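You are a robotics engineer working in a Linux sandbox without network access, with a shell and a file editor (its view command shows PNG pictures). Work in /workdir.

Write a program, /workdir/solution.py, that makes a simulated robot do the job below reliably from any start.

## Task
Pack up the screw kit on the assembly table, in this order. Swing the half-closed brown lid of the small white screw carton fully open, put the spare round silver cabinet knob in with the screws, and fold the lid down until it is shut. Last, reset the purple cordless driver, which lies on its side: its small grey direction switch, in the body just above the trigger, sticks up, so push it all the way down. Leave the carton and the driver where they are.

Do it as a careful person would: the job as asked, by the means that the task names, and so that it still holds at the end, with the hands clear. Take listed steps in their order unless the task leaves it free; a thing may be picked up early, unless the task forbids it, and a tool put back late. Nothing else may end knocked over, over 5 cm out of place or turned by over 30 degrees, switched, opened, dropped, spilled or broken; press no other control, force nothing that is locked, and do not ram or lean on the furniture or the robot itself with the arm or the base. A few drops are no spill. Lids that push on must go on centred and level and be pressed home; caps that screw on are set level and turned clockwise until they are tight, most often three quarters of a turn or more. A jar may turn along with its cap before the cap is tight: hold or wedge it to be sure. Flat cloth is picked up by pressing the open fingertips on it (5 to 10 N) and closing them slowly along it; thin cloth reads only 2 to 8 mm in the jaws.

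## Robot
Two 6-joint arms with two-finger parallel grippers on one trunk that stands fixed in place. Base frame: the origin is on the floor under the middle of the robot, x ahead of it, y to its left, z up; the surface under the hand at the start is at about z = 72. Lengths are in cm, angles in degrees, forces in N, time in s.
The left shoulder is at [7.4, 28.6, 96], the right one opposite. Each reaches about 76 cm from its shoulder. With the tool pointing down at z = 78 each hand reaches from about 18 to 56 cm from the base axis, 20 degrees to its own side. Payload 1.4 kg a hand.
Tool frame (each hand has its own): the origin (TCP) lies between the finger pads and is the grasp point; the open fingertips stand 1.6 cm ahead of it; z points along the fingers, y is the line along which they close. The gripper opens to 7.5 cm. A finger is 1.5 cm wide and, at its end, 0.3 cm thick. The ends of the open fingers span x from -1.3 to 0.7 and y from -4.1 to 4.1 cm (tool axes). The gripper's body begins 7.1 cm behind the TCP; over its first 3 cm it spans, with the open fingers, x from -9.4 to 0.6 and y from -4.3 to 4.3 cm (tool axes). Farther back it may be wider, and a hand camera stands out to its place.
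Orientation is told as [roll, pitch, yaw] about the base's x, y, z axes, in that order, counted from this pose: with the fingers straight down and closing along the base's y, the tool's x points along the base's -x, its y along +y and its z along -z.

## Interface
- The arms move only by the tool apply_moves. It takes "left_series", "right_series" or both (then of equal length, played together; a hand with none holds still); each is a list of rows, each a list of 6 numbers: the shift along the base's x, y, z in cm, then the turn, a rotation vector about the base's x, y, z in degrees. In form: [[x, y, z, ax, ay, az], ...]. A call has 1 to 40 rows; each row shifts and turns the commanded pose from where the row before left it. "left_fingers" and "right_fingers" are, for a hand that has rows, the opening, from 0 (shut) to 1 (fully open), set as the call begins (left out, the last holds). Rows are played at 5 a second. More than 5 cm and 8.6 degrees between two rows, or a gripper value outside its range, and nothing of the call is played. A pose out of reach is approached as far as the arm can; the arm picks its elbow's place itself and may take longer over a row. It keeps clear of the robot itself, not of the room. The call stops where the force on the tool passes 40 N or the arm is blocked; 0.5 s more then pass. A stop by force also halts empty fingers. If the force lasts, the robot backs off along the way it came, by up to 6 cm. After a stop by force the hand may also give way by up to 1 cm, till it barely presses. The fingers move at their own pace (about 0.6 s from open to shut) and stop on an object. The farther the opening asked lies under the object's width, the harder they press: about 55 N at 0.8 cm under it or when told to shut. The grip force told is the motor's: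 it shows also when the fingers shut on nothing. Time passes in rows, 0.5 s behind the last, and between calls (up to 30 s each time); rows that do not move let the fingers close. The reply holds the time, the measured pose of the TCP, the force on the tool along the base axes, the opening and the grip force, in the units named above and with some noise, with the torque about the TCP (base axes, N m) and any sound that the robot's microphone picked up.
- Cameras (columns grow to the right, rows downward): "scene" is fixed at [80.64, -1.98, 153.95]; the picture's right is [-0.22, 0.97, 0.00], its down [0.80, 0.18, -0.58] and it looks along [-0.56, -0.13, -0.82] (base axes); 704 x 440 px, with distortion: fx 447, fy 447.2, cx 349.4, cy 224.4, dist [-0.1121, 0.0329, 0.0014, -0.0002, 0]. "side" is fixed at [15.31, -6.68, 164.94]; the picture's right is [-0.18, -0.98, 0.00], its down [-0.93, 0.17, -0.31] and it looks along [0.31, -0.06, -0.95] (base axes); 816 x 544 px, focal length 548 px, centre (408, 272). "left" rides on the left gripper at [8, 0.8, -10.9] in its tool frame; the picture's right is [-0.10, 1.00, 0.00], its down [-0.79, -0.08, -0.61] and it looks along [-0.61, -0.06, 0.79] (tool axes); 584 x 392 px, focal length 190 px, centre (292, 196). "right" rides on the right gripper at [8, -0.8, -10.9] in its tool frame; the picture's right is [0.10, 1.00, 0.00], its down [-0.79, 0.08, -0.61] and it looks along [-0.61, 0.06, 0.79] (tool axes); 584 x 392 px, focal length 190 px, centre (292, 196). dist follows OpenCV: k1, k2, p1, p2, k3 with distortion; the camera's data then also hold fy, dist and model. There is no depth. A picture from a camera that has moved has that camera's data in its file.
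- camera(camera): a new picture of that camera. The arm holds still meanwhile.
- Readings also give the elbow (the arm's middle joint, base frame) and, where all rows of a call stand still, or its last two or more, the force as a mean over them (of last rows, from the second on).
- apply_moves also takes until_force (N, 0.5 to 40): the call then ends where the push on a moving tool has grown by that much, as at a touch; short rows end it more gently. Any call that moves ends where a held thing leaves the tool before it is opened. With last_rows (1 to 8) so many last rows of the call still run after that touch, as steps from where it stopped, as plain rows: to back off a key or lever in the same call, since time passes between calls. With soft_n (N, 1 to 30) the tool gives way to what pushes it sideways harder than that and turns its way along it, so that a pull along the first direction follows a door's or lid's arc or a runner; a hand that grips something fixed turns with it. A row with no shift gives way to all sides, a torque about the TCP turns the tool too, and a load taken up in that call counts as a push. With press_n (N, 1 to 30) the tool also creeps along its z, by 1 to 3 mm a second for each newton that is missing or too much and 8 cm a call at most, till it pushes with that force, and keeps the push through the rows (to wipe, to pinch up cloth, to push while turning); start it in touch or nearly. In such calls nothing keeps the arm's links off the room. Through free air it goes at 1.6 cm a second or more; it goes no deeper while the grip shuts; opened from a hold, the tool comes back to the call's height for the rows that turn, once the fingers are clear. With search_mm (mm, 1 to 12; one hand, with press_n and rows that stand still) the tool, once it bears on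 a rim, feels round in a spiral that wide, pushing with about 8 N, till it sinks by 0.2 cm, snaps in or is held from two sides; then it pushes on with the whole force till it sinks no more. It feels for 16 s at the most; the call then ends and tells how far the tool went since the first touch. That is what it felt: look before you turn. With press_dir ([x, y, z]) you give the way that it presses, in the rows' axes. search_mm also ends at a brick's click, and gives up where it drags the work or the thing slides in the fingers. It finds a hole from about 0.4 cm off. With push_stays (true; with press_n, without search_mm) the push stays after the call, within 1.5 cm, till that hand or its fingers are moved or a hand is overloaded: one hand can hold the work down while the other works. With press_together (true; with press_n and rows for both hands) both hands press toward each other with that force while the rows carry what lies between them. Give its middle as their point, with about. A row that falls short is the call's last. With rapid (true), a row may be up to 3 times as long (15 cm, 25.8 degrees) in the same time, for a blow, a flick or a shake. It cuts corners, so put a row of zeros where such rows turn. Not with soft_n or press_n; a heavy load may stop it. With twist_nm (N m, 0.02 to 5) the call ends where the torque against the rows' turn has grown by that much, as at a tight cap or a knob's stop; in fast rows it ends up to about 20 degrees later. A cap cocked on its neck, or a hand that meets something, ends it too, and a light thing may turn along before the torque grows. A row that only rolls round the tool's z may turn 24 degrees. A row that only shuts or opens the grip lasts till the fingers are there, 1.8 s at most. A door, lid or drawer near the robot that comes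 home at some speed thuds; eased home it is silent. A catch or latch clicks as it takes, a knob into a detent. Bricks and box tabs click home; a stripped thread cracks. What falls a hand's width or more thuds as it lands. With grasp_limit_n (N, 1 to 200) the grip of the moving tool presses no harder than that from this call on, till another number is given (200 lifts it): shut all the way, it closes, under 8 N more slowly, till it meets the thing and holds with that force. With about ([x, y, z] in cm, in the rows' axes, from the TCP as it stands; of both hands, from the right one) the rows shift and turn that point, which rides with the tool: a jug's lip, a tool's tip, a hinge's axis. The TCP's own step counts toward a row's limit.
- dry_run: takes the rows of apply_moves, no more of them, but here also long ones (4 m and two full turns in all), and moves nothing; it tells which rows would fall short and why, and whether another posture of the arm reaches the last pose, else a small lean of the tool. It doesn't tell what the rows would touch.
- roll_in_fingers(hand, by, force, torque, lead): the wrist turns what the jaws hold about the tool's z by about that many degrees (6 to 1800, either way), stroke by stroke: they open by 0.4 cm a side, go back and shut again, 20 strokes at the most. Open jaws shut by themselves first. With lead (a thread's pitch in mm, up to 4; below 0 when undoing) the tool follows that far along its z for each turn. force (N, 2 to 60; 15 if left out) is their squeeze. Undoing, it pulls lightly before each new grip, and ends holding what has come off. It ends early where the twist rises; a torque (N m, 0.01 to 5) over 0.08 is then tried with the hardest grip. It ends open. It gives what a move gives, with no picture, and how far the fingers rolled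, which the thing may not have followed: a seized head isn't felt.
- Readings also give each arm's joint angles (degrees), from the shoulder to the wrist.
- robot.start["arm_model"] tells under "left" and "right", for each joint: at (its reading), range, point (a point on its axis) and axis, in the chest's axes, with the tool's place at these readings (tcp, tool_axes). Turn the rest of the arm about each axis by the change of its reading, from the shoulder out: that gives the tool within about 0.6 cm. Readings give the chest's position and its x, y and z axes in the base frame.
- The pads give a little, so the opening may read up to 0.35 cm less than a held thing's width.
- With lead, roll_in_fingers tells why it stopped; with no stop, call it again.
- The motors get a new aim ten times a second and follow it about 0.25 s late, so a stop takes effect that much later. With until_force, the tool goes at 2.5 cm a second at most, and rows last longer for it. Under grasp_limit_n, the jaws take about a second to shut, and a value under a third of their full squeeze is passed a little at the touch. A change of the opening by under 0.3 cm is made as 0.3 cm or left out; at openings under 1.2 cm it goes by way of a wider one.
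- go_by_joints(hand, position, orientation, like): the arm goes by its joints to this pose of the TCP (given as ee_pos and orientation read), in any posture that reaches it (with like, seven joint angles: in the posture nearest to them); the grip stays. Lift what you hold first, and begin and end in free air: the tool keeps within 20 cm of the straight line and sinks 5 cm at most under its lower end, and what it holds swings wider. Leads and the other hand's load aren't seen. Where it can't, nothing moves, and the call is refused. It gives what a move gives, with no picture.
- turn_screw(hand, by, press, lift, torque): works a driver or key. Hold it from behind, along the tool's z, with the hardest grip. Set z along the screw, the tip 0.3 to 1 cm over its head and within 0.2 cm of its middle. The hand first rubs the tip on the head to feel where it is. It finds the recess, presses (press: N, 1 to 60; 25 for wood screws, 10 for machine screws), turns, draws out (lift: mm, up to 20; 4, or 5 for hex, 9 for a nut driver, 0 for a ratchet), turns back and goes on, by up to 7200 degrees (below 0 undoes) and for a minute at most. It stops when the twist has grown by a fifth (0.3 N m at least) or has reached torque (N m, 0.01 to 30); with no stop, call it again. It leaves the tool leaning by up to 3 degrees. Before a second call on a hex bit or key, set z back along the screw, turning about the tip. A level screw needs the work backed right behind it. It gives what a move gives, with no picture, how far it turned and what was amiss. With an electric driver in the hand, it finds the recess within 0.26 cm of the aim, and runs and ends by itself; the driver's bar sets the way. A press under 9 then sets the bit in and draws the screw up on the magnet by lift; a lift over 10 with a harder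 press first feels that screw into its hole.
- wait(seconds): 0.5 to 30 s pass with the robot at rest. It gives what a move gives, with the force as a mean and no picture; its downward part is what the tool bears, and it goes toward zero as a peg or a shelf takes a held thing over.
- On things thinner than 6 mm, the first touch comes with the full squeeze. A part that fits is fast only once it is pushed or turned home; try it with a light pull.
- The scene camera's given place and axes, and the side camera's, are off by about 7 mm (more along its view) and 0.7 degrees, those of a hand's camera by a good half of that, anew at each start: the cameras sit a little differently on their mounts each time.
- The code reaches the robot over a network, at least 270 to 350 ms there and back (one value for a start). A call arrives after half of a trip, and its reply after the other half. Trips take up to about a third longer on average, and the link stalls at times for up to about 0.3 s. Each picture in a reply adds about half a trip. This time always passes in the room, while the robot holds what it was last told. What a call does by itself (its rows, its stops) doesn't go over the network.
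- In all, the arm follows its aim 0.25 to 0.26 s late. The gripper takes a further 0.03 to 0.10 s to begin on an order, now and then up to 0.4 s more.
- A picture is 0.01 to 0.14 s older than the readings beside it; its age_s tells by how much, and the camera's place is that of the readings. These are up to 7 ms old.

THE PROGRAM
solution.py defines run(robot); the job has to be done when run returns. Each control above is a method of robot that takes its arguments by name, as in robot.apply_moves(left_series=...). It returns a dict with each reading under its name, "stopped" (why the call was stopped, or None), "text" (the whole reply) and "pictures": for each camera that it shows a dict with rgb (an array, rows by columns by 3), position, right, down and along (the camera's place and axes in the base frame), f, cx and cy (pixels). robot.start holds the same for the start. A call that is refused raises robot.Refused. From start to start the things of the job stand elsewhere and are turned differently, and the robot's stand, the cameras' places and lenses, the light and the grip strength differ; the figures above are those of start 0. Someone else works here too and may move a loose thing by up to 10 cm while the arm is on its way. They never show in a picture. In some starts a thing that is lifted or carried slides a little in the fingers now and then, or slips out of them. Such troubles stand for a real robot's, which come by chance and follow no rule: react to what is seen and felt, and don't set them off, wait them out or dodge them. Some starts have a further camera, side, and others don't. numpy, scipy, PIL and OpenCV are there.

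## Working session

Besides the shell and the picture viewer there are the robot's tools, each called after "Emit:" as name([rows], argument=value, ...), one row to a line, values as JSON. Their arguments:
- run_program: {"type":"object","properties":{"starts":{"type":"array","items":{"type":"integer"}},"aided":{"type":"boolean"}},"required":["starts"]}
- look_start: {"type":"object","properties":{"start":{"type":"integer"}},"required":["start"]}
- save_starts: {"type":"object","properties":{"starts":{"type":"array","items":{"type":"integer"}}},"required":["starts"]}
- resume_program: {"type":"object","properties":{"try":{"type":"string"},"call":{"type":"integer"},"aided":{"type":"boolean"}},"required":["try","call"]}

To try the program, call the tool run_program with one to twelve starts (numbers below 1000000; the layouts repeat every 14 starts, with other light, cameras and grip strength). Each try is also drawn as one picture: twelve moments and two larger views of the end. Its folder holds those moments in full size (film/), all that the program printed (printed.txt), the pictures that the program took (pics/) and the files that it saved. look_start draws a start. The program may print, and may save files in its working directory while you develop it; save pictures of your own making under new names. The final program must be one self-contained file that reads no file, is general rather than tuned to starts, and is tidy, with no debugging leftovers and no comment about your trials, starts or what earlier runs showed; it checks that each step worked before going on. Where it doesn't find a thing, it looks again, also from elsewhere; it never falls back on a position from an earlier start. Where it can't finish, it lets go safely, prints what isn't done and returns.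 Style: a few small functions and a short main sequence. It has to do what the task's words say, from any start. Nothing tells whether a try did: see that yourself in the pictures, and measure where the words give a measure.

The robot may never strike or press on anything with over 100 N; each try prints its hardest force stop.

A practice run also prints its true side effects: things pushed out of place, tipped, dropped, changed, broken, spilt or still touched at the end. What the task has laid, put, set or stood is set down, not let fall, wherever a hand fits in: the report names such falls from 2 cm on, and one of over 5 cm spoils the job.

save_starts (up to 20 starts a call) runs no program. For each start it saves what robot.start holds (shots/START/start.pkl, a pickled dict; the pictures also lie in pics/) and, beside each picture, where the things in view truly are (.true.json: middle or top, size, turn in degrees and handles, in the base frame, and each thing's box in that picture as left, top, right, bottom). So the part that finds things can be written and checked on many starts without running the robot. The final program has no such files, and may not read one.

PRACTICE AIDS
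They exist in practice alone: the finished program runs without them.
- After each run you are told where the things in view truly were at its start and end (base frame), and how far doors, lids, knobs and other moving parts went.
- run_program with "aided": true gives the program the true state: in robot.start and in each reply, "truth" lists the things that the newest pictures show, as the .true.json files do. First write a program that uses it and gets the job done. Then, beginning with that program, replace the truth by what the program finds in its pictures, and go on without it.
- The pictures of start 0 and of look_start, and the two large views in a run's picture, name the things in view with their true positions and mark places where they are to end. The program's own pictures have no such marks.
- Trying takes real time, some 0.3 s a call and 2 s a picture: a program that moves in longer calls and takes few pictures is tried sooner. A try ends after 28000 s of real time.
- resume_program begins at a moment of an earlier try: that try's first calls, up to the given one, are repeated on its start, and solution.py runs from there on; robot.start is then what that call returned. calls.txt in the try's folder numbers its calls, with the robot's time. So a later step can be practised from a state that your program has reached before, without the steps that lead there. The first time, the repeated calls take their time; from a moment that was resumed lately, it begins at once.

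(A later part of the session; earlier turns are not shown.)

```bash
cd /workdir && cat src/d_see.py src/e_eyes.py src/f_things.py
```

```text
# ---------------------------------------------------------------- pictures

# Bounds on lightness, warmth and purpleness: logarithms, counted from the table's own colour.
COLOURS = {"table": [(-1.3, 0.7), (-0.1, 0.1), (-0.06, 0.07)],
           "brown": [(-1.2, 0.5), (0.1, 0.4), (-0.07, 0.07)],
           "white": [(-1.2, 9), (-9, -0.1), (-0.04, 0.13)],
           "steel": [(-1.4, 9), (-9, -0.08), (-0.04, 0.13)],
           "purple": [(-9, 9), (-0.7, -0.05), (0.15, 0.6)],
           "dark": [(-9, -0.4), (-9, 9), (-9, 9)]}
SOFTNESS = np.array([0.2, 0.06, 0.03])
GREEN_OVER_BLUE = np.array([0, 0.5, -1])
BURNT_OUT = 246
WORK_AREA = grid(range(35, 76, 2), range(-30, 31, 2), [TABLE])


def sample(image, pixels):
    """An image's values at pixels given in an array of shape (rows, columns, 2)."""
    return cv2.remap(image, pixels.astype(np.float32), None, cv2.INTER_LINEAR)


class View:
    """One picture with its camera. Errors of the camera's pose are turns about the pivot."""

    def __init__(self, picture):
        self.eye = np.array(picture["position"], float)
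        axes = np.transpose([picture["right"], picture["down"], picture["along"]])
        self.axes = Rotation.from_matrix(axes).as_matrix()
        self.focal = np.array([picture["f"], picture.get("fy", picture["f"])], float)
        self.centre = np.array([picture["cx"], picture["cy"]]) - 0.5
        self.distortion = picture.get("dist", np.zeros(5))
        self.pivot, self.wobble = self.eye, 0.7
        self.rgb = picture["rgb"]
        red, green, blue = np.log(self.rgb.astype(np.float32) + 8).transpose(2, 0, 1)
        self.shades = np.dstack([(red + green + blue) / 3, red - blue, (red + blue) / 2 - green])
        self.free = np.ones(self.rgb.shape[:2], np.float32)

    def project(self, points):
        local = (points - self.eye) @ self.axes
        x, y = np.moveaxis(local[..., :2] / np.maximum(local[..., 2:], 0.1), -1, 0)
        k1, k2, p1, p2, k3 = self.distortion
        square = np.minimum(x * x + y * y, 2)
        gain = 1 + square * (k1 + square * (k2 + square * k3)) + 2 * (p1 * y + p2 * x)
        return np.stack([x * gain + p2 * square, y * gain + p1 * square], -1) * self.focal + self.centre

    def turned(self, spin):
        view, rotation = copy.copy(self), turn(spin)
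        view.axes, view.eye = rotation @ self.axes, self.pivot + rotation @ (self.eye - self.pivot)
        return view

    def shows(self, pixels):
        return sample(self.free, pixels[None])[0] > 0.99

    def blank(self, corners, margin):
        """Leave out what a convex solid and a margin round it cover."""
        rim = (corners[:, None] + np.reshape(margin, (-1, 1, 1)) * np.r_[np.eye(3), -np.eye(3)]).reshape(-1, 3)
        if ((rim - self.eye) @ self.axes[:, 2]).min() > 1:
            cv2.fillConvexPoly(self.free, cv2.convexHull(self.project(rim).astype(np.int32)), 0)

    def without(self, parts):
        view = copy.copy(self)
        view.free = self.free.copy()
        for part in parts:
            view.blank(part.corners, 0.5)
        view.colours = {name: colour * view.free for name, colour in self.colours.items()}
        return view

    def mean(self, colour, points):
        """How surely those of some points that the view shows have a colour."""
        pixels = self.project(points)[None]
        return sample(self.colours[colour], pixels).sum() / max(sample(self.free, pixels).sum(), 0.35 * len(points))

    def on_work_area(self, image):
        pixels = self.project(WORK_AREA)
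        return sample(image, pixels[None])[0][self.shows(pixels)]

    def table_colour(self):
        """The commonest warm colour of the work area, measured wherever it shows without being burnt out."""
        spots = self.on_work_area(self.shades)
        lightness = np.median(spots[:, 0])
        hues = spots[spots[:, 0] > lightness - 0.3] @ GREEN_OVER_BLUE
        hue = np.median(hues[hues > np.percentile(hues, 70) - 0.07])
        alike = (np.abs(self.shades @ GREEN_OVER_BLUE - hue) < 0.03) & (self.shades[..., 0] > lightness - 0.6)
        red = self.rgb[..., 0]
        return np.median(self.shades[alike & (red <= max(BURNT_OUT, np.percentile(red[alike], 3)))], axis=0)

    def restored(self, shades):
        """Where red is burnt out, green tells the hue; where green is too, what is not white is table."""
        no_red, no_green, no_blue = np.moveaxis(self.rgb > BURNT_OUT, -1, 0)
        green = shades @ GREEN_OVER_BLUE
        green[no_green & ~no_blue & (green > -0.15)] = 0
        shades[no_red, 1:] = green[no_red, None] * [1.75, -0.125]
        return shades

    def sort_colours(self, table):
        """For each colour, a map from -1 (surely not) to 1 (surely), with 0 where the view is blocked."""
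        shades = cv2.GaussianBlur(self.restored(self.shades - table), (0, 0), 0.8)
        spots = self.on_work_area(shades)
        bare = spots[(np.abs(spots[:, 1:]) < 0.08).all(1), 0]
        shades[..., 0] -= np.percentile(bare, 60) if len(bare) > 20 else 0
        self.colours = {}
        for name, bounds in COLOURS.items():
            low, high = np.transpose(bounds)
            margin = (np.minimum(shades - low, high - shades) / SOFTNESS).min(-1)
            self.colours[name] = (np.clip(margin, -1, 1) * self.free).astype(np.float32)
        self.colours.update({f"not {name}": -self.colours[name] for name in ("table", "brown")})
        # Steel that mirrors the table looks like shaded table, so shade does not speak against steel.
        self.colours["steel"] = np.maximum(self.colours["steel"], np.minimum(self.colours["dark"], 0))


def patches(view, parts, cells=26):
    """Points that cover the parts as the view sees them, and a rim round them, with their colours."""
    corners = np.concatenate([part.corners for part in parts])
    middle = middle_of(parts)
    across = np.linalg.svd([middle - view.eye])[2][1:]
    reach = 1.15 * np.abs((corners - middle) @ across.T).max() + 0.5
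    rays = middle - view.eye + grid(*[np.linspace(-reach, reach, cells)] * 2) @ across
    depths = np.array([part.entry(view.eye, rays) for part in parts])
    hit = np.isfinite(depths.min(0))
    points = view.eye + rays * np.where(hit, depths.min(0), 1)[:, None]
    colours = np.array([part.colour for part in parts])[depths.argmin(0)]
    kept, by_lid = (ndimage.binary_dilation(mask.reshape(cells, cells), iterations=2).ravel()
                    for mask in (hit, hit & (colours == "brown")))
    # The lid may reach out beyond the table.
    return points[kept], np.select([hit, by_lid], [colours, "not brown"], "table")[kept]


def colour_scores(view, parts, shifts):
    """How well the picture's colours agree with the parts, from -1 to 1, for each shift of them."""
    points, colours = patches(view, parts)
    pixels = view.project(points + shifts[:, None])
    return sum(sample(view.colours[name], pixels[:, colours == name]).sum(1) for name in set(colours)) / len(points)


def best_match(view, shape, poses, reach, count=7, lifts=(0,)):
    """The best by colour of some poses, each shifted about on the table, as (score, pose)."""
    shifts = grid(*[np.linspace(-reach, reach, count)] * 2, lifts)
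    scores = np.array([colour_scores(view, shape(pose), shifts) for pose in poses]) - 0.06 * np.abs(shifts[:, 2])
    which, shift = np.unravel_index(scores.argmax(), scores.shape)
    return scores.max(), poses[which] + np.r_[shifts[shift], 0, 0]


def blobs(view, colour, height, size, count):
    """The clearest spots of one colour and about one size at some height."""
    places = grid(np.arange(20, 90, 0.5), np.arange(-50, 50, 0.5), [height]).reshape(140, 200, 3)
    plan = np.maximum(sample(view.colours[colour], view.project(places)), 0)
    response = ndimage.gaussian_filter(plan, size / 2) - 0.8 * ndimage.gaussian_filter(plan, size * 1.2)
    peaks = (response == ndimage.maximum_filter(response, int(2 * size))) & (response > 0.1)
    return places[peaks][np.argsort(-response[peaks])[:count]]


def outline(view, parts, spacing=4):
    """Points on the parts' visible outlines, each as two corners and a share of the way between."""
    corners = np.concatenate([part.corners for part in parts])
    pixels, offset, found = view.project(corners), 0, []
    for part in parts:
        own = np.float32(pixels[offset:offset + len(part.corners)])
        ring = offset + cv2.convexHull(own, returnPoints=False)[:, 0]
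        offset += len(part.corners)
        lengths = np.r_[0, np.cumsum(norm(pixels[np.roll(ring, -1)] - pixels[ring]))]
        marks = np.arange(spacing / 2, min(lengths[-1], 2000), spacing)
        places = np.interp(marks, lengths, np.arange(len(lengths)))
        found += [(ring[int(at)], ring[(int(at) + 1) % len(ring)], at % 1) for at in places]
    first, second, share = np.reshape(found, (-1, 3)).T
    first, second = first.astype(int), second.astype(int)
    rays = corners[first] + share[:, None] * (corners[second] - corners[first]) - view.eye
    blocked = np.min([part.entry(view.eye, rays) for part in parts], axis=0) < 1 - 0.4 / norm(rays)
    seen = ~blocked & view.shows(view.project(rays + view.eye))
    return first[seen], second[seen], share[seen, None]


def edge_offsets(view, pixels, normals, reach):
    """For each pixel, how far along its normal the likeliest edge lies, and how clear it is."""
    along = np.arange(-reach - 1, reach + 1.1, 0.25)
    line = pixels[:, None] + along[:, None] * normals[:, None]
    beside = (normals[:, ::-1] * [1, -1])[:, None]
    profile = sum(sample(view.shades, line + step * beside) for step in (-1.5, 0, 1.5)) / 3
    slope = 4 * norm(ndimage.gaussian_filter1d(profile, 3, axis=1, order=1) * [1, 1.5, 2])
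    peaks = (slope == ndimage.maximum_filter1d(slope, 3, axis=1)) & (np.abs(along) <= reach)
    strength = np.clip((slope - 0.01) / 0.05, 0, 1) * peaks
    best = (strength * np.exp(-0.7 * (along / reach) ** 2)).argmax(1)
    return along[best], strength[np.arange(len(best)), best]


def fit_edges(view, shape, pose, spread, reaches=(7, 5, 4, 3, 2, 2)):
    """Fit a thing's outlines to the picture's edges, letting the camera turn a little as well.

    Returns the pose, the turned view and the share of the outlines that found an edge.
    """
    spread = np.r_[spread, [view.wobble] * 3]
    change = np.eye(8)[2] * (pose[2] - TABLE) / spread
    pose = np.r_[pose[:2], TABLE, pose[3:]]
    for reach in reaches:
        first, second, share = outline(view.turned(change[5:] * spread[5:]), shape(pose + (change * spread)[:5]))
        if len(share) < 8:
            return pose, view, 0.0

        def pixels(change, ahead=0.0):
            corners = np.concatenate([part.corners for part in shape(pose + (change * spread)[:5])])
            points = corners[first] + (share + ahead) * (corners[second] - corners[first])
            return view.turned(change[5:] * spread[5:]).project(points)

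        here = pixels(change)
        normals = (pixels(change, 0.01) - here)[:, ::-1] * [1, -1]
        normals /= norm(normals)[:, None] + 1e-12
        offsets, strength = edge_offsets(view, here, normals, reach)
        slopes = np.array([((pixels(change + 0.01 * unit) - here) * normals).sum(1) * 100 for unit in np.eye(8)]).T
        step = np.zeros(8)
        for _ in range(5):
            weights = strength / (1 + (3 * (offsets - slopes @ step) / reach) ** 2) / 1.5 ** 2
            step = np.linalg.solve(slopes.T * weights @ slopes + np.eye(8), slopes.T * weights @ offsets - change)
        change += step
    support = np.mean(np.minimum(2 * strength, 1) * (np.abs(offsets - slopes @ step) < 1))
    return pose + (change * spread)[:5], view.turned(change[5:] * spread[5:]), support


class HandCamera:
    """The camera on a hand, with what has been learnt of how it really sits and points."""

    def __init__(self, arm):
        self.arm, self.brightest, self.shift = arm, 0, np.zeros(3)
        self.twist, self.learnt = np.eye(3), False

    def calibrate(self, view, tip, axes):
        """Find the open fingertips, dark against the brightest that has been seen behind them."""
        self.brightest = np.maximum(self.brightest, view.shades[..., 0])
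        apexes = tip + grid([0.7], (-3.9, 3.9), [0]) @ axes.T
        seen = []
        for column, row in view.project(apexes).astype(int):
            window = self.brightest[row - 20:row + 25, column - 20:column + 21]
            finger, ground = np.percentile(window, [3, 70])
            spots = ndimage.label(window < np.log((np.exp(finger) + np.exp(ground)) / 2))[0]
            rows, columns = np.nonzero(spots == np.argmax(np.bincount(spots[-1], weights=spots[-1] > 0)))
            if ground - finger < 0.7 or rows.min() == 0:
                return
            seen.append([column - 20 + columns[rows <= rows.min() + 1].mean(), row - 20 + rows.min() - 0.5])
        fit = least_squares(lambda shift: np.r_[(view.project(apexes - axes @ shift) - seen).ravel(), shift / 0.4],
                            np.zeros(3))
        if fit.cost < 15:
            self.shift = fit.x

    def correct(self, view):
        """Set a fresh view's camera right, and blank out the fingers in it."""
        (tip, axes), gap = self.arm.pose, self.arm.gap
        if gap > OPENING - 0.2:
            self.calibrate(view, tip, axes)
        view.eye = view.eye + axes @ self.shift
        for finger in np.split(balls(gap)[:2 * len(FINGER)], 2):
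            view.blank(tip + finger[:, :3] @ axes.T, finger[:, 3] + 0.35)
        view.free[int(view.project(tip + axes @ [0.7, 0, -5.5])[1]):] = 0
        if self.arm.loaded:
            view.blank(tip + lathe(Z, 0, (0, 2)) @ view.axes.T, 0.5)
        view.pivot, view.wobble = tip, 2.0 if self.learnt else 3.0
        return view.turned(Rotation.from_matrix(self.twist).as_rotvec(degrees=True))

    def learn(self, view, fitted):
        self.twist, self.learnt = fitted.axes @ view.axes.T @ self.twist, True


# ---------------------------------------------------------------- things

Sighting = namedtuple("Sighting", "pose view colour edges")


class Thing:
    """A thing on the table, with its pose as last seen.

    It is searched for by its mark, a part of a telling colour and size, in all of its stances.
    """

    name = mark = size = stances = None
    state_spread, reaches = 0.001, (7, 5, 4, 3, 2, 2)
    least_shown, least_colour, least_edges = 0.3, 0.4, 0.55

    def __init__(self):
        self.pose, self.seen_by_hand = None, False

    @property
    def parts(self):
        return [] if self.pose is None else self.shape(self.pose)

    def variants(self, pose):
        return [pose]

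    def telling(self, eyes):
        """The merit of each place of a camera for making out the thing's state."""
        return 0.0

    def guesses(self, view):
        """Poses that put the mark on a spot of its colour, the likeliest first."""
        poses = np.c_[np.tile([0, 0, TABLE], (len(self.stances), 1)), self.stances]
        marks = [next(part for part in self.shape(pose) if part.name == self.mark) for pose in poses]
        middles = np.array([part.corners.mean(0) for part in marks])
        found = []
        for spot in blobs(view, marks[0].colour, middles[0, 2], self.size, 6):
            on_ray = spot + (view.eye - spot) * (middles - spot)[:, 2:] / (view.eye - spot)[2]
            placed = poses + np.pad(on_ray - middles, [(0, 0), (0, 2)])
            found.append(best_match(view, self.shape, placed, 0.35 * self.size))
        return [pose for _, pose in sorted(found, key=lambda match: -match[0])[:3]]

    def refine(self, view, pose, reach):
        """Shift and turn a pose until its colours agree best with the picture."""
        pose = np.r_[pose[:3], best_match(view, self.shape, self.variants(pose), reach, 11)[1][3:]]
        pose = best_match(view, self.shape, [pose], reach, 21, (-1.2, -0.6, 0, 0.6, 1.2))[1]
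        for scale in (1, 0.4):
            pose = best_match(view, self.shape, self.variants(pose), 0.1 * self.size * scale, 3)[1]
            turned = pose + scale * grid([0], [0], [0], (0, -5, 5, -10, 10), [0])
            pose = best_match(view, self.shape, turned, 0.15 * self.size * scale)[1]
        return pose

    def fit(self, view, pose):
        """Fit a pose to the edges; None if the picture does not bear it out."""
        pose, view, edges = fit_edges(view, self.shape, pose, [2, 2, 0.6, 5, self.state_spread], self.reaches)
        parts = self.shape(pose)
        shown = view.shows(view.project(patches(view, parts)[0])).mean()
        colour = colour_scores(view, parts, np.zeros((1, 3)))[0] / max(shown, 0.4)
        if shown < self.least_shown or colour < self.least_colour or edges < self.least_edges:
            return None
        return Sighting(pose, view, colour, edges)

    def sight(self, view):
        """Find the thing where it was last seen, or else anywhere in the view."""
        def best(poses):
            sightings = list(filter(None, (self.fit(view, pose) for pose in poses)))
            return max(sightings, default=None,
                       key=lambda one: one.colour + one.edges + 0.08 * (one is sightings[0]))

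        last = self.pose
        sighting = last is not None and best([last, best_match(view, self.shape, [last], 3.0, 21)[1],
                                              self.refine(view, last, 3.0)])
        sighting = sighting or best(self.refine(view, pose, 0.3 * self.size) for pose in self.guesses(view))
        if sighting:
            self.pose = sighting.pose
        return sighting


class Carton(Thing):
    """The lid stays as it is left, so its angle is read from a picture only while lid_known is off."""

    name, mark, size, lid_known = "carton", "lid", 9, False
    shape = staticmethod(carton_parts)

    @property
    def state_spread(self):
        return 0.001 if self.lid_known else 5

    @property
    def stances(self):
        return grid(range(0, 360, 15), [45 if self.pose is None else self.pose[4]])

    def variants(self, pose):
        return [pose] if self.lid_known else [np.r_[pose[:4], angle] for angle in range(0, 171, 5)]

    def telling(self, eyes):
        edge, further = on_arc(self.pose, FLAP_RADIUS, self.pose[4] + np.array([0, 1]))
        return 8 * norm(np.cross(edge - eyes, further - edge)) / norm(edge - eyes) / norm(further - edge)

    def contents(self, view):
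        """The radius of the widest grey patch that the view shows on the brown floor."""
        floor = grid(np.linspace(-4.6, 4.6, 47), np.linspace(-5.6, 5.6, 57), [0.3])
        places = on_thing(self.pose, floor).reshape(47, 57, 3)
        pixels = view.project(places)
        walls = except_for(self.parts, "floor")
        covered = np.min([part.entry(view.eye, places - view.eye) for part in walls], axis=0) < 1
        shown = ~ndimage.binary_dilation(covered, iterations=2) & (sample(view.free, pixels) > 0.99)
        warmth = sample(cv2.GaussianBlur(view.shades[..., 1], (0, 0), 0.8), pixels)
        if shown.mean() < 0.3:
            return 0.0
        grey = shown & (warmth < np.percentile(warmth[shown], 85) - 0.3)
        return 0.2 * ndimage.distance_transform_edt(np.pad(grey, 1)).max()


class Knob(Thing):
    name, mark, size, reaches = "knob", "head", 3, (4, 3, 2, 2)
    least_shown, least_colour, least_edges = 0.55, 0.45, 0.25
    shape = staticmethod(knob_parts)
    stances = np.r_[[(0, 0), (0, 180)], grid(range(0, 360, 30), [107])]

    def variants(self, pose):
        return [np.r_[pose[:3], stance] for stance in self.stances]

    def fit(self, view, pose):
        """Any grey spot is much like a knob: it has to lie near the last place, with table round it."""
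        away = 10 if self.pose is None else norm(pose[:2] - self.pose[:2])
        sighting = away < 16 and super().fit(view, pose)
        if not sighting:
            return None
        bare = sighting.view.mean("table", lathe(Z, sighting.pose[:3], (1, 3), (1, 4), (1, 5)))
        return sighting if bare + sighting.colour + sighting.edges > (1.55 if away < 2.5 else 1.85) else None


class Driver(Thing):
    name, mark, size = "driver", "motor", 7
    shape = staticmethod(driver_parts)
    stances = grid(range(0, 360, 15), [SWITCH_TRAVEL])

    def switch_height(self, view):
        """How far the switch sticks up, told by how much of its dark side shows under its grey top."""
        foot, heights, scores = on_thing(self.pose, SWITCH_FLUSH), np.arange(0, 0.75, 0.1), []
        across = np.linalg.svd([foot - view.eye])[2][1:]
        for height in heights:
            plane = foot + height / 2 * Z + grid(*[np.linspace(-1, 1, 51)] * 2).reshape(51, 51, 2) @ across
            pegs = [Part("switch", None, lathe(Z, foot, (low, 0.44), (height + 0.01, 0.44))) for low in (0, height)]
            side, top = (np.isfinite(peg.entry(view.eye, plane - view.eye)) for peg in pegs)
            model = cv2.GaussianBlur(np.float32(0.8 * top - side), (0, 0), 1.8)[8:-8, 8:-8]
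            picture = sample(view.shades[..., 0], view.project(plane))
            scores.append(cv2.matchTemplate(picture, model, cv2.TM_CCOEFF_NORMED).max())
        return heights[np.argmax(scores)]
```

```bash
cd /workdir && cat src/g_bench.py
```

```text
# ---------------------------------------------------------------- the bench

# One pose of a way of working, for many ways at once. The hand's balls have to clear the parts by the least room.
Stage = namedtuple("Stage", "tip axes hand parts least", defaults=[0.1])
HEADROOM = [Part("headroom", None, grid((20, 150), (-150, 150), (0, TABLE + 18)))]
CLUTTER = [Part("clutter", None, grid((20, 150), (-150, 150), (0, TABLE + 4.5)))]
SURVEY_POINTS = grid((50, 62, 40), (-12, 12), [TABLE + 2])


def shortfall(value, wanted, least):
    """A penalty that grows as a margin falls short, and rules out what has less than the least."""
    return np.where(value < least, np.inf, 4 * np.maximum(1 - value / wanted, 0) ** 2)


def plan(arms, course):
    """The best way through a course as (score, arm, poses), or None.

    course(arm) gives the merits of many ways and their stages.
    """
    best = None
    for arm in arms:
        merit, stages = course(arm)
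        axes = np.array([stage.axes for stage in stages])
        tips = np.array([np.broadcast_to(stage.tip, (len(merit), 3)) for stage in stages])
        scores = merit - shortfall(arm.slack(tips, axes).min(0), 8, 1.5)
        for batch in np.array_split(np.argsort(-scores), len(scores) // 100 + 1):
            if scores[batch].max(initial=-np.inf) <= (best[0] if best else -np.inf):
                break
            rooms = [clearance(tips[at, batch], axes[at, batch], *stage[2:4]) for at, stage in enumerate(stages)]
            totals = scores[batch] - shortfall(np.array(rooms), 1.5, [[stage.least] for stage in stages]).max(0)
            if totals.max() > (best[0] if best else -np.inf):
                way = batch[totals.argmax()]
                best = totals.max(), arm, list(zip(tips[:, way], axes[:, way]))
    return best


def viewing(point, distance, parts, like=None, telling=lambda eyes: 0.0):
    """The course of a single pose from which the hand's camera sees a point well."""
    def course(arm):
        axes = arm.attitudes(point)
        tips = point - distance * axes[:, :, 2]
        eyes = tips + axes @ CAMERA
        merit = telling(eyes) - ((slant(point - eyes) - 33) / 12) ** 2 - slant(axes[:, :, 2]) / 30
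        merit -= angle_between(axes, arm.pose[1] if like is None else like) / 40
        return merit, [Stage(tips, axes, balls(OPENING) + [0, 0, 0, 1.5], parts)]
    return course


class Bench:
    """The robot and what it knows of the table."""

    def __init__(self, robot):
        self.robot = robot
        self.arms = [Arm(robot, "left"), Arm(robot, "right")]
        self.hand_cameras = {arm.name: HandCamera(arm) for arm in self.arms}
        self.carton, self.knob, self.driver = self.things = Carton(), Knob(), Driver()
        self.spent_eyes = []  # Places of a hand's camera from which a further look is not wanted.
        self.table_colours = {name: self.prepare(name, picture).table_colour()
                              for name, picture in robot.start["pictures"].items()}

    def parts(self, *without):
        return FURNITURE + [part for thing in self.things if thing not in without for part in thing.parts]

    def obstacles(self, arm):
        return self.parts(self.knob) if arm.loaded else self.parts()

    def parts_with_lid(self, angle, *without):
        return self.parts(self.carton, *without) + carton_parts(np.r_[self.carton.pose[:4], angle])

    def prepare(self, name, picture):
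        view = View(picture)
        return self.hand_cameras[name].correct(view) if name in self.hand_cameras else view

    def view(self, name):
        view = self.prepare(name, self.robot.camera(camera=name)["pictures"][name])
        view.sort_colours(self.table_colours[name])
        return view

    def look(self, name, thing, view=None):
        """Look for a thing through a camera. Big things also show how a hand is really turned."""
        view = view or self.view(name)
        if thing is self.knob:
            return thing.sight(view.without(self.carton.parts + self.driver.parts))
        sighting = thing.sight(view)
        if sighting:
            thing.seen_by_hand = name in self.hand_cameras
            if thing.seen_by_hand:
                self.hand_cameras[name].learn(view, sighting.view)
        return sighting

    def plan(self, course, what, arm=None):
        way = plan([arm] if arm else self.arms, course)
        if way is None:
            raise Trouble(f"no hand can {what}")
        return way[1:]

    def afresh(self, course):
        """The same course, but shunning first poses from which a further look is not wanted."""
        def shunning(arm):
            merit, stages = course(arm)
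            eyes = stages[0].tip + stages[0].axes @ CAMERA
            return merit - sum(3 * np.exp(-(norm(eyes - eye) / 8) ** 2) for eye in self.spent_eyes), stages
        return shunning

    def park(self, *arms):
        for arm in arms or self.arms:
            arm.park(self.parts())

    def go(self, arm, pose, gap=None):
        self.park(*[other for other in self.arms if other is not arm])
        arm.travel(pose, self.obstacles(arm), gap)

    def viewpoints(self):
        """The names of the cameras, each when it has a view of the table: the fixed ones first."""
        self.park()
        yield from (name for name in self.table_colours if name not in self.hand_cameras)
        for far_side, point in product((False, True), SURVEY_POINTS):
            arm = self.arms[int((point[1] < 0) != far_side)]
            way = None if arm.loaded else plan([arm], viewing(point, 24, self.parts() + HEADROOM))
            if way:
                self.go(arm, way[2][0], OPENING)
                yield arm.name

    def search(self, *things):
        """Search the table for things, from one place after another. Returns those not found."""
        missing = list(things)
        for name in self.viewpoints():
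            view = self.view(name)
            for thing in (self.carton, self.driver, self.knob):
                sighting = (thing in missing or self.knob in missing) and self.look(name, thing, view)
                if sighting and name in self.hand_cameras:
                    view = sighting.view
                if sighting and thing in missing:
                    missing.remove(thing)
            if not missing:
                break
        return missing

    def find(self, *things):
        for thing in self.search(*things):
            raise Trouble(f"the {thing.name} is nowhere to be seen")

    def inspect(self, arm, thing, like=None, telling=lambda eyes: 0.0):
        """See a thing from close by, from new places until it is as expected; like is the hand's best attitude."""
        for distance in (15, 20, 17, 15):
            course = self.afresh(viewing(middle_of(thing.parts), distance, self.obstacles(arm), like, telling))
            self.go(arm, self.plan(course, f"see the {thing.name}", arm)[1][0], None if arm.loaded else OPENING)
            before, sighting = thing.pose, self.look(arm.name, thing)
            if sighting and norm(thing.pose[:2] - before[:2]) < 5 and abs(thing.pose[4] - before[4]) < 20:
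                return sighting
            self.spent_eyes.append(arm.eye)
            if not sighting:
                self.find(thing)
        raise Trouble(f"the {thing.name} cannot be made out from close by")

    def lid_angle(self, arm, expected):
        """See how far the lid is open, from where its angle shows best."""
        self.carton.pose[4], self.carton.lid_known = expected, False
        self.inspect(arm, self.carton, telling=self.carton.telling)
        self.carton.pose[4], self.carton.lid_known = np.clip(self.carton.pose[4], 0, LID_OPEN), True
        return self.carton.pose[4]

    def look_anew(self):
        """Take nothing for granted about the carton and the driver."""
        self.carton.lid_known = False
        self.find(self.carton, self.driver)
        arm = min(self.arms, key=lambda arm: norm(arm.base - self.carton.pose[:3]))
        self.lid_angle(arm, self.carton.pose[4])
        self.spent_eyes.append(arm.eye)
```

```bash
cd /workdir && cat src/h_steps.py
```

```text
# ---------------------------------------------------------------- the lid

LID_BEHIND = 152  # Beyond this angle no finger gets behind the lid.


def sweeping(bench, target):
    """The course on which the shut fingers get behind the lid and push it round to an angle."""
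    carton = bench.carton.pose
    now, sign = carton[4], 1 if target == LID_OPEN else -1
    arc = np.linspace(now - 22 * sign, target, 4 + int(abs(target - now) / 15))
    # While the lid overhangs the fingers they rise with its edge, or they would drag the carton.
    # When it is open they keep nearer to the hinge, or they would lift it again by its flap.
    overhang = sign * polar(arc)[1]
    radii = 7.7 + 1.3 * np.maximum(overhang, 0) ** 2 + 0.7 * (sign > 0) * np.minimum(overhang, 0)
    way = [(12.5, now - 26 if sign > 0 else min(now + 36, 178)), (9.7, now - 26 * sign), *zip(radii, arc)]
    pushing = about(Z, carton[3]) @ X * -sign

    def course(arm):
        axes = arm.attitudes(carton[:3])
        merit = -(norm(axes[:, :2, 2] - 0.3 * pushing[:2]) / 0.4) ** 2
        merit += 3 * np.minimum(axes[:, :, 0] @ pushing + 0.3, 0)
        stages = []
        for at, (radius, angle) in enumerate(way):
            lid = now if at == 0 else np.clip(angle + 45 * sign, 0, LID_OPEN)
            stages.append(Stage(on_arc(carton, radius, angle) - lowest_corner(axes), axes,
                                balls(0, 0 if at == 0 else 2.5), bench.parts_with_lid(lid)))
        clear = stages[-1].tip + 4 * Z - 2 * axes[:, :, 2] - 1.5 * (sign > 0) * pushing
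        return merit, stages + [stages[-1]._replace(tip=clear)]
    return course


def sweep_lid(bench, target, depth=0.0):
    """Push the lid round to an angle, aiming some depth lower at the end. Returns its angle as seen."""
    what = "push the lid round"
    arm, poses = bench.plan(sweeping(bench, target), what)
    bench.inspect(arm, bench.carton, poses[0][1])
    arm, poses = bench.plan(sweeping(bench, target), what, arm)
    (first, axes), (last, _), (clear, _) = poses[0], poses[-2], poses[-1]
    bench.go(arm, (first - 2 * axes[:, 2], axes), 0)
    arm.settle(poses[0], 0.5)
    if arm.move(poses[1:-3] + [(last + 2 * Z, axes)], 1.2) and arm.move([(last + 0.8 * Z, axes)], 0.6):
        arm.move([(last - depth * Z, axes)], 0.4, rest=2)
    arm.withdraw(0.4 * (clear - last), 0.6 * (clear - last))
    return bench.lid_angle(arm, target)


def pinching(bench):
    """The course on which the fingers take the open lid by its flap and swing it partly up."""
    carton = bench.carton.pose
    side, lean, along, end, lag = grid((0, 180), range(-50, 51, 5), (-3, 0, 3), (120, 128, 136, 144), (0, 6, 12)).T
    hinge = about(Z, carton[3]) @ Y

    def pose(share, back=0.0):
        angle = carton[4] + share * (end - carton[4])
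        swing = about(hinge, 180 - angle + lag * (1 - 2 * share))
        upright = about(Z, carton[3] + 90) @ about(Y, lean) @ about(Z, side) @ DOWN
        axes = swing @ upright
        lowest = (swing @ lowest_corner(upright)[..., None])[..., 0]
        return on_arc(carton, FLAP_RADIUS, angle - 4, along) - lowest - back * axes[:, :, 2], axes

    def course(arm):
        around = bench.parts(bench.carton) + stand(BOX, carton)
        stages = [Stage(*pose(0, 3.5), balls(3.5), bench.parts()), Stage(*pose(0), balls(3.5, 2.5), bench.parts())]
        stages += [Stage(*pose(share), balls(0), around) for share in (0.2, 0.4, 0.6, 0.8, 1)]
        merit = -(lean / 35) ** 2 - abs(along) / 10 - ((end - 120) / 16) ** 2 - (lag / 9) ** 2
        return merit, stages + [Stage(*pose(1, 3.5), balls(3), around)]
    return course


def raise_lid(bench):
    """Swing the open lid up far enough for a finger to get behind it."""
    what = "take the lid by its flap"
    arm, poses = bench.plan(pinching(bench), what)
    bench.inspect(arm, bench.carton, poses[0][1])
    arm, poses = bench.plan(pinching(bench), what, arm)
    bench.go(arm, poses[0], 3.5)
    arm.move([((poses[0][0] + poses[1][0]) / 2, poses[1][1])], 1)
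    arm.settle(poses[1], 0.3, 2)
    arm.grip(0, 5)
    arm.move(poses[2:-1], 1)
    arm.grip(3)
    arm.withdraw(poses[-1][0] - poses[-2][0] + Z)
    if bench.lid_angle(arm, 130) > LID_BEHIND:
        raise Trouble("the lid did not come up with the fingers")


def push_lid_home(bench, target):
    """Push the lid to one end of its travel, again and harder until it is there or goes no farther."""
    short = np.inf
    for depth in (0.7, 1.1, 1.5):
        before, short = short, abs(sweep_lid(bench, target, depth) - target)
        if short < (7 if target == LID_OPEN else 4) or before - 1.5 < short < 9:
            bench.carton.pose[4] = target
            return
    raise Trouble("the lid does not go all the way")


def half_shut_lid(bench):
    """Bring the lid to where it overhangs no part of the table."""
    if bench.carton.pose[4] > LID_BEHIND:
        raise_lid(bench)
    if bench.carton.pose[4] > 80:
        sweep_lid(bench, 55)


def open_lid(bench):
    """Open the lid, having first moved the knob from where the lid would hide it or bar the way."""
    if bench.knob.pose is None and bench.search(bench.knob):
        half_shut_lid(bench)
        bench.find(bench.knob)
    if knob_under_lid(bench):
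        half_shut_lid(bench)
        move_knob_aside(bench)
    if bench.carton.pose[4] < LID_OPEN - 7:
        push_lid_home(bench, LID_OPEN)


def shut_lid(bench):
    if bench.carton.pose[4] > LID_BEHIND:
        raise_lid(bench)
    push_lid_home(bench, 0)


# ---------------------------------------------------------------- the knob

GRASP_GAP = 5.2
WIDER_THAN_SCREWS = 0.95
SLIDE = 3.0
COMPASS = about(Z, np.arange(0, 360, 30)) @ X


def hovering(spot, hover, axes, parts, like):
    """The merit of poses over a spot that the hand's camera has to see; like is the hand's best attitude."""
    eyes = hover + axes @ CAMERA
    covered = sum(hidden(point, eyes, parts) for point in spot + lathe(Z, 0, (0, 2.2))[::4])
    merit = -slant(axes[:, :, 2]) / 30 - (slant(spot - eyes) / 40) ** 2
    merit -= np.where(covered > 2, np.inf, 1.5 * covered)
    return merit if like is None else merit - angle_between(axes, like) / 10


def grasping(knob, parts, like=None):
    """The course on which open fingers come down round the knob: its stem if upright, else its head."""
    lying = 45 < knob[4] < 135
    head, stem = knob_parts(knob)[0].corners.mean(0), about(Z, knob[3]) @ X * lying
    spot = np.r_[head[:2], knob[2] + (0.6 if lying else 1.55)]

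    def course(arm):
        axes = arm.attitudes(spot, 5)
        axes = axes[(np.abs(axes[:, 2, 1]) < 0.4) & (arm.slack(spot, axes) > 0)]
        tips = spot + axes @ [0.35, 0, 1] * [1, 1, 0] - lowest_corner(axes) * Z
        hover = tips - 5 * axes[:, :, 2]
        merit = hovering(spot, hover, axes, parts, like) - (axes[:, 2, 1] / 0.16) ** 2
        merit += np.minimum(clearance(tips, axes, BODY, CLUTTER), 0) - 4 * (axes[:, :, 1] @ stem) ** 2
        hand, things = balls(GRASP_GAP), except_for(parts, "table")
        return merit, [Stage(hover, axes, hand, parts), Stage((hover + tips) / 2, axes, hand, parts),
                       Stage(tips, axes, balls(GRASP_GAP, 2.5), parts), Stage(tips, axes, hand, things)]
    return course


def sliding(ahead, knob, parts, like=None):
    """The course on which the lower of the open fingers comes down behind the knob and pushes it ahead."""
    lying = 45 < knob[4] < 135
    spot = np.r_[knob_parts(knob)[0].corners.mean(0)[:2], knob[2] + (0.8 if lying else 1.5)]

    def course(arm):
        axes = arm.attitudes(spot, 5)
        axes = axes[arm.slack(spot + 3 * Z, axes) > -10]
        to_finger = -(OPENING / 2 + 0.1) * np.copysign(1, axes[:, 2, 1:2]) * axes[:, :, 1]
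        first = spot - (2.3 + lying) * ahead - to_finger - lowest_corner(axes)
        last = first + (SLIDE + 1.3) * ahead
        merit = hovering(spot, first + 6 * Z, axes, parts, like) + 2 * np.abs(axes[:, :, 1] @ ahead)
        merit += np.minimum(clearance(last, axes, BODY, CLUTTER), 0)
        hand = balls(OPENING, 2)
        stages = [Stage(first + up * Z, axes, hand, parts, -1) for up in (6, 3, 0)]
        return merit, stages + [Stage(first, axes, balls(OPENING), knob_parts(knob)),
                                Stage(last, axes, hand, FURNITURE), Stage(last, axes, hand, parts, -1)]
    return course


def knob_under_lid(bench):
    """Whether the open lid overhangs the knob, or makes it much harder to get at than the half-shut lid."""
    knob = bench.knob.pose

    def ease(angle):
        parts = bench.parts_with_lid(angle, bench.knob)
        way = plan(bench.arms, grasping(knob, parts))
        if way:
            return way[0]
        return -50 if any(plan(bench.arms, sliding(ahead, knob, parts)) for ahead in COMPASS) else -99

    lid = next(part for part in bench.parts_with_lid(LID_OPEN) if part.name == "lid")
    overhung = lid.distance(np.r_[knob[:2], lid.corners[:, 2].mean()]) < 2.5
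    return overhung or ease(LID_OPEN) < ease(45) - (8 if bench.carton.pose[4] > LID_BEHIND else 3)


def check_hold(arm):
    if arm.gap < 0.6:
        raise Trouble("the knob is not in the fingers")


def see_neighbours(bench, arm, like):
    """The fixed cameras are some way off, so the hand itself has to see what stands near the knob."""
    for thing in (bench.carton, bench.driver):
        near = min(part.distance(bench.knob.pose[:3] + 2 * Z) for part in thing.parts) < 8
        if (near and not thing.seen_by_hand) or not bench.hand_cameras[arm.name].learnt:
            bench.look(arm.name, bench.knob, bench.inspect(arm, thing, like).view)


def hover_over_knob(bench, working, what, gap):
    """Bring a hand over the knob until it sees it where expected. Returns the arm and its way from there."""
    knob = bench.knob

    def way(arm=None, like=None):
        return bench.plan(bench.afresh(working(knob.pose, bench.parts(knob), like)), what, arm)

    for _ in range(4):
        arm, poses = way()
        see_neighbours(bench, arm, poses[0][1])
        poses = way(arm)[1]
        for _ in range(3):
            bench.go(arm, poses[0], gap)
            before, axes = knob.pose, poses[0][1]
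            if not bench.look(arm.name, knob):
                eye = arm.eye
                if bench.search(knob):
                    knob.pose = None
                    raise Trouble("the knob is gone from its place")
                if norm(knob.pose[:2] - before[:2]) < 3:
                    bench.spent_eyes.append(eye)
                break
            if norm(knob.pose[:2] - before[:2]) > 4:
                break
            poses = way(arm, axes)[1]
            if angle_between(poses[0][1], axes) < 8 and norm(poses[0][0] - arm.pose[0]) < 1.8:
                return arm, poses
    raise Trouble("the knob does not stay in its place")


def bareness(view, spots):
    """How surely the view shows bare table round each of some spots."""
    return sample(view.colours["table"], view.project(spots[:, None] + lathe(Z, 0, (0, 2), (0, 4), (0, 6)))).mean(1)


def best_slide(bench, view):
    """The direction in which a hand can best push the knob over bare table toward where it can be taken."""
    knob, parts = bench.knob.pose, bench.parts(bench.knob)
    options = []
    for ahead in COMPASS:
        push = plan(bench.arms, sliding(ahead, knob, parts))
        for far in SLIDE * np.arange(1, 5) if push else ():
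            there = knob + np.r_[far * ahead, 0, 0]
            if min(part.distance(there[:3] + Z) for part in except_for(parts, "table")) < 1.3:
                break
            take = plan(bench.arms, grasping(there, parts))
            if take:
                options.append((push[0] + take[0] + 5 * bareness(view, there[None, :3])[0] - 1.5 * far, ahead))
    if not options:
        raise Trouble("no hand can get at the knob")
    return max(options, key=lambda option: option[0])[1]


def slide_knob(bench):
    """Push the knob a little way out from where no hand can take it."""
    bench.park()
    ahead = best_slide(bench, bench.view("scene"))
    arm, poses = hover_over_knob(bench, partial(sliding, ahead), "push the knob", OPENING)
    arm.settle(poses[1], 0.3, 3)
    arm.settle(poses[2], 0.25, 3)
    arm.move(poses[-1:], 0.4, rest=2)
    arm.withdraw(2 * Z - ahead, 4 * Z)
    bench.knob.pose[:3] += SLIDE * ahead
    if not bench.look(arm.name, bench.knob):
        bench.find(bench.knob)


def pick_knob(bench):
    """Take the knob off the table. Returns the arm that holds it."""
    for _ in range(6):
        if plan(bench.arms, grasping(bench.knob.pose, bench.parts(bench.knob))):
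            break
        slide_knob(bench)
    arm, poses = hover_over_knob(bench, grasping, "take the knob", GRASP_GAP)
    arm.settle(poses[1], 0.3, 3)
    arm.settle(poses[2], 0.25, 3)
    arm.grip(0)
    check_hold(arm)
    tip, axes = arm.taken_at = arm.pose
    arm.held = (middle_of(bench.knob.parts) - tip) @ axes
    arm.move([(tip + 1.5 * Z, axes), (poses[0][0] + Z, axes)], 1)
    check_hold(arm)
    return arm


def set_down(bench, arm, poses):
    """Carry the knob to the first pose, lower it through the others, let go and draw back."""
    bench.go(arm, poses[0])
    arm.settle(poses[0], 0.5, 2)
    for pose in poses[1:]:
        check_hold(arm)
        arm.move([pose], 0.8, rest=1)
    arm.settle(poses[-1], 0.8, 1, leeway=1.4)  # The knob may come to rest on the screws.
    check_hold(arm)
    tip, axes = arm.pose
    arm.grip(max(arm.gap + 1, 3.6))
    bench.knob.pose = np.r_[(tip + axes @ arm.held)[:2], bench.knob.pose[2:]]
    arm.held = None
    arm.withdraw(poses[0][0] - poses[-1][0] + Z)


def laying(bench, view):
    """The course on which the held knob is set down, as it was taken, on bare table clear of the lid."""
    x, y, yaw = grid(range(-24, 25, 2), range(-24, 25, 2), (-25, 0, 25)).T
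    spots = bench.knob.pose[:3] + np.c_[x, y, 0 * x]
    parts = except_for(bench.parts(bench.knob) + bench.parts_with_lid(LID_OPEN, bench.knob), "table")
    room = np.min([part.distance(spots + 6 * Z) for part in parts], axis=0)

    def course(arm):
        tip, axes = arm.taken_at
        swing = about(Z, arm.azimuth(spots) - arm.azimuth(tip) + yaw)
        tips, axes = spots + swing @ (tip - bench.knob.pose[:3]), swing @ axes
        merit = 6 * bareness(view, spots) + np.minimum(room, 7) / 2 - norm(spots - tip) / 10 - abs(yaw) / 50
        merit -= np.maximum(norm(spots - arm.base - TABLE * Z) - 55, 0) / 4
        hand = np.r_[balls(GRASP_GAP), [[*arm.held, 3]]]
        return merit, [Stage(tips - back * axes[:, :, 2] + 0.1 * Z, axes, hand, parts) for back in (5, 1.5, 0)]
    return course


def move_knob_aside(bench):
    bench.park()
    view = bench.view("scene")
    arm = pick_knob(bench)
    set_down(bench, arm, bench.plan(laying(bench, view), "set the knob aside", arm)[1])
    if not bench.look(arm.name, bench.knob):
        bench.find(bench.knob)


def placing(bench):
    """The course on which the held knob goes straight down into the carton."""
    carton = bench.carton.pose
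    walls = except_for(bench.parts(bench.knob), "floor", "table")

    def course(arm):
        axes, hand = arm.attitudes(carton[:3]), np.r_[balls(4), [[*arm.held, 1.8]]]
        local = (hand[:, :3] - arm.held) @ np.swapaxes(axes, -1, -2) @ about(Z, carton[3]) + 2.6 * Z
        radii = np.where(local[..., 2] - hand[:, 3] < 8, hand[:, 3], -99)[..., None]
        middle = ((local + radii).max(1) + (local - radii).min(1)) / 2 * [1, 1, 0]
        tips = on_thing(carton, 2.6 * Z - middle) - axes @ arm.held
        merit = -slant(axes[:, :, 2]) / 30 - angle_between(axes, arm.pose[1]) / 90
        return merit, [Stage(tips + up * Z, axes, hand, walls) for up in (9.5, 5, 1.5, 0)]
    return course


def knob_packed(bench):
    """Whether a look into the carton, with one hand or the other, shows the knob."""
    def steep(eyes):
        return -slant(middle_of(bench.carton.parts[:5]) - eyes) / 3
    for arm in sorted(bench.arms, key=lambda arm: norm(arm.pose[0] - bench.carton.pose[:3])):
        if plan([arm], viewing(middle_of(bench.carton.parts), 15, bench.parts())):
            view = bench.inspect(arm, bench.carton, telling=steep).view
            if bench.carton.contents(view) > WIDER_THAN_SCREWS:
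                return True
    return False


def pack_knob(bench):
    if bench.knob.pose is None and bench.carton.pose[4] > 100 and knob_packed(bench):
        return
    if bench.knob.pose is None or bench.carton.pose[4] < LID_BEHIND or knob_under_lid(bench):
        open_lid(bench)
    arm, what = pick_knob(bench), "reach into the carton"
    bench.go(arm, bench.plan(placing(bench), what, arm)[1][0])
    check_hold(arm)
    if not bench.look(arm.name, bench.carton):
        bench.inspect(arm, bench.carton)
    set_down(bench, arm, bench.plan(placing(bench), what, arm)[1])
    bench.knob.pose = None
    if not knob_packed(bench) and not bench.search(bench.knob):
        raise Trouble("the knob has landed outside the carton")


# ---------------------------------------------------------------- the switch

# Where on the switch each press aims, and how hard it bears.
PRESSES = [((0, 0), 11), ((-0.25, -0.25), 16), ((0.25, 0.1), 16), ((0, -0.5), 22), ((-0.3, 0.3), 22), ((0, 0), 30)]


def pressing(bench, aim, like=None):
    """The course on which the shut fingers come down on the switch, their straight side to the motor."""
    driver, parts = bench.driver.pose, bench.parts()
    spot, to_motor = on_thing(driver, SWITCH_FLUSH + [*aim, 0]), about(Z, driver[3]) @ Y
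    beside = except_for(parts, "switch", "neck", "handle")

    def course(arm):
        axes = arm.attitudes(spot)
        real = bench.hand_cameras[arm.name].twist @ axes
        dip, bank = -real[:, 2, 0], -real[:, 2, 1]
        tips = spot - 0.75 * real[:, :, 0] - np.clip(bank, -0.2, 0.2)[:, None] * real[:, :, 1]
        merit = 10 * (real[:, :, 0] @ to_motor - 1) - ((dip - 0.12) / 0.1) ** 2 - (bank / 0.25) ** 2
        if like is not None:
            merit -= angle_between(axes, like) / 10
        return merit, [Stage(tips + 5 * Z, axes, balls(OPENING), parts),
                       Stage(tips + 2 * Z, axes, balls(0, 4), beside), Stage(tips, axes, balls(0, 6), beside)]
    return course


def switch_height(bench, arm):
    """Hover over the switch and see how far it sticks up."""
    for _ in range(3):
        hover = bench.plan(pressing(bench, (0, 0)), "press the switch", arm)[1][0]
        bench.go(arm, hover, OPENING)
        before, sighting = bench.driver.pose, bench.look(arm.name, bench.driver)
        if not sighting:
            bench.inspect(arm, bench.driver)
        elif norm(sighting.pose[:2] - before[:2]) < 2:
            return bench.driver.switch_height(sighting.view)
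    raise Trouble("the switch cannot be made out")


def reset_switch(bench):
    arm, poses = bench.plan(pressing(bench, (0, 0)), "press the switch")
    bench.inspect(arm, bench.driver, poses[0][1])
    switch_height(bench, arm)
    for aim, force in PRESSES:
        flush = bench.plan(pressing(bench, aim, arm.pose[1]), "press the switch", arm)[1][-1]
        arm.grip(0)
        arm.bear_down(flush, force)
        arm.withdraw(4 * Z)
        if switch_height(bench, arm) < 0.05:
            return
    raise Trouble("the switch does not go all the way down")


# ---------------------------------------------------------------- the job

def let_go(bench):
    """Put back whatever a hand holds, and take both hands out of the way."""
    for arm in bench.arms:
        if arm.pose[0][2] < TABLE + 11:
            arm.move([(arm.pose[0] + min(TABLE + 11 - arm.pose[0][2], 6) * Z, arm.pose[1])])
        if arm.loaded and arm.gap > 0.6:
            tip, axes = arm.taken_at
            set_down(bench, arm, [(tip - back * axes[:, 2], axes) for back in (5, 1.5, 0)])
        elif arm.loaded:
            arm.held = bench.knob.pose = None
    bench.park()


def survey(bench):
    bench.find(*bench.things)
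    bench.carton.lid_known = True


def attempt(bench, step, tries=8):
    """Do a step; after a trouble let go, look at the table anew and begin it again."""
    for number in range(tries):
        try:
            if number:
                let_go(bench)
                bench.look_anew()
            step(bench)
            return True
        except Exception as trouble:  # Whatever goes wrong, the hands still have to let go and clear.
            print(f"Trouble: {trouble}.")
    return False


def run(robot):
    bench = Bench(robot)
    to_do = {"find the things": survey, "open the lid": open_lid,
             "put the knob in": pack_knob, "shut the lid": shut_lid, "reset the switch": reset_switch}
    for name, step in list(to_do.items()):
        if not attempt(bench, step):
            break
        del to_do[name]
    attempt(bench, let_go, 1)
    print("Not done: " + ", ".join(to_do) + "." if to_do else "All done.")
```

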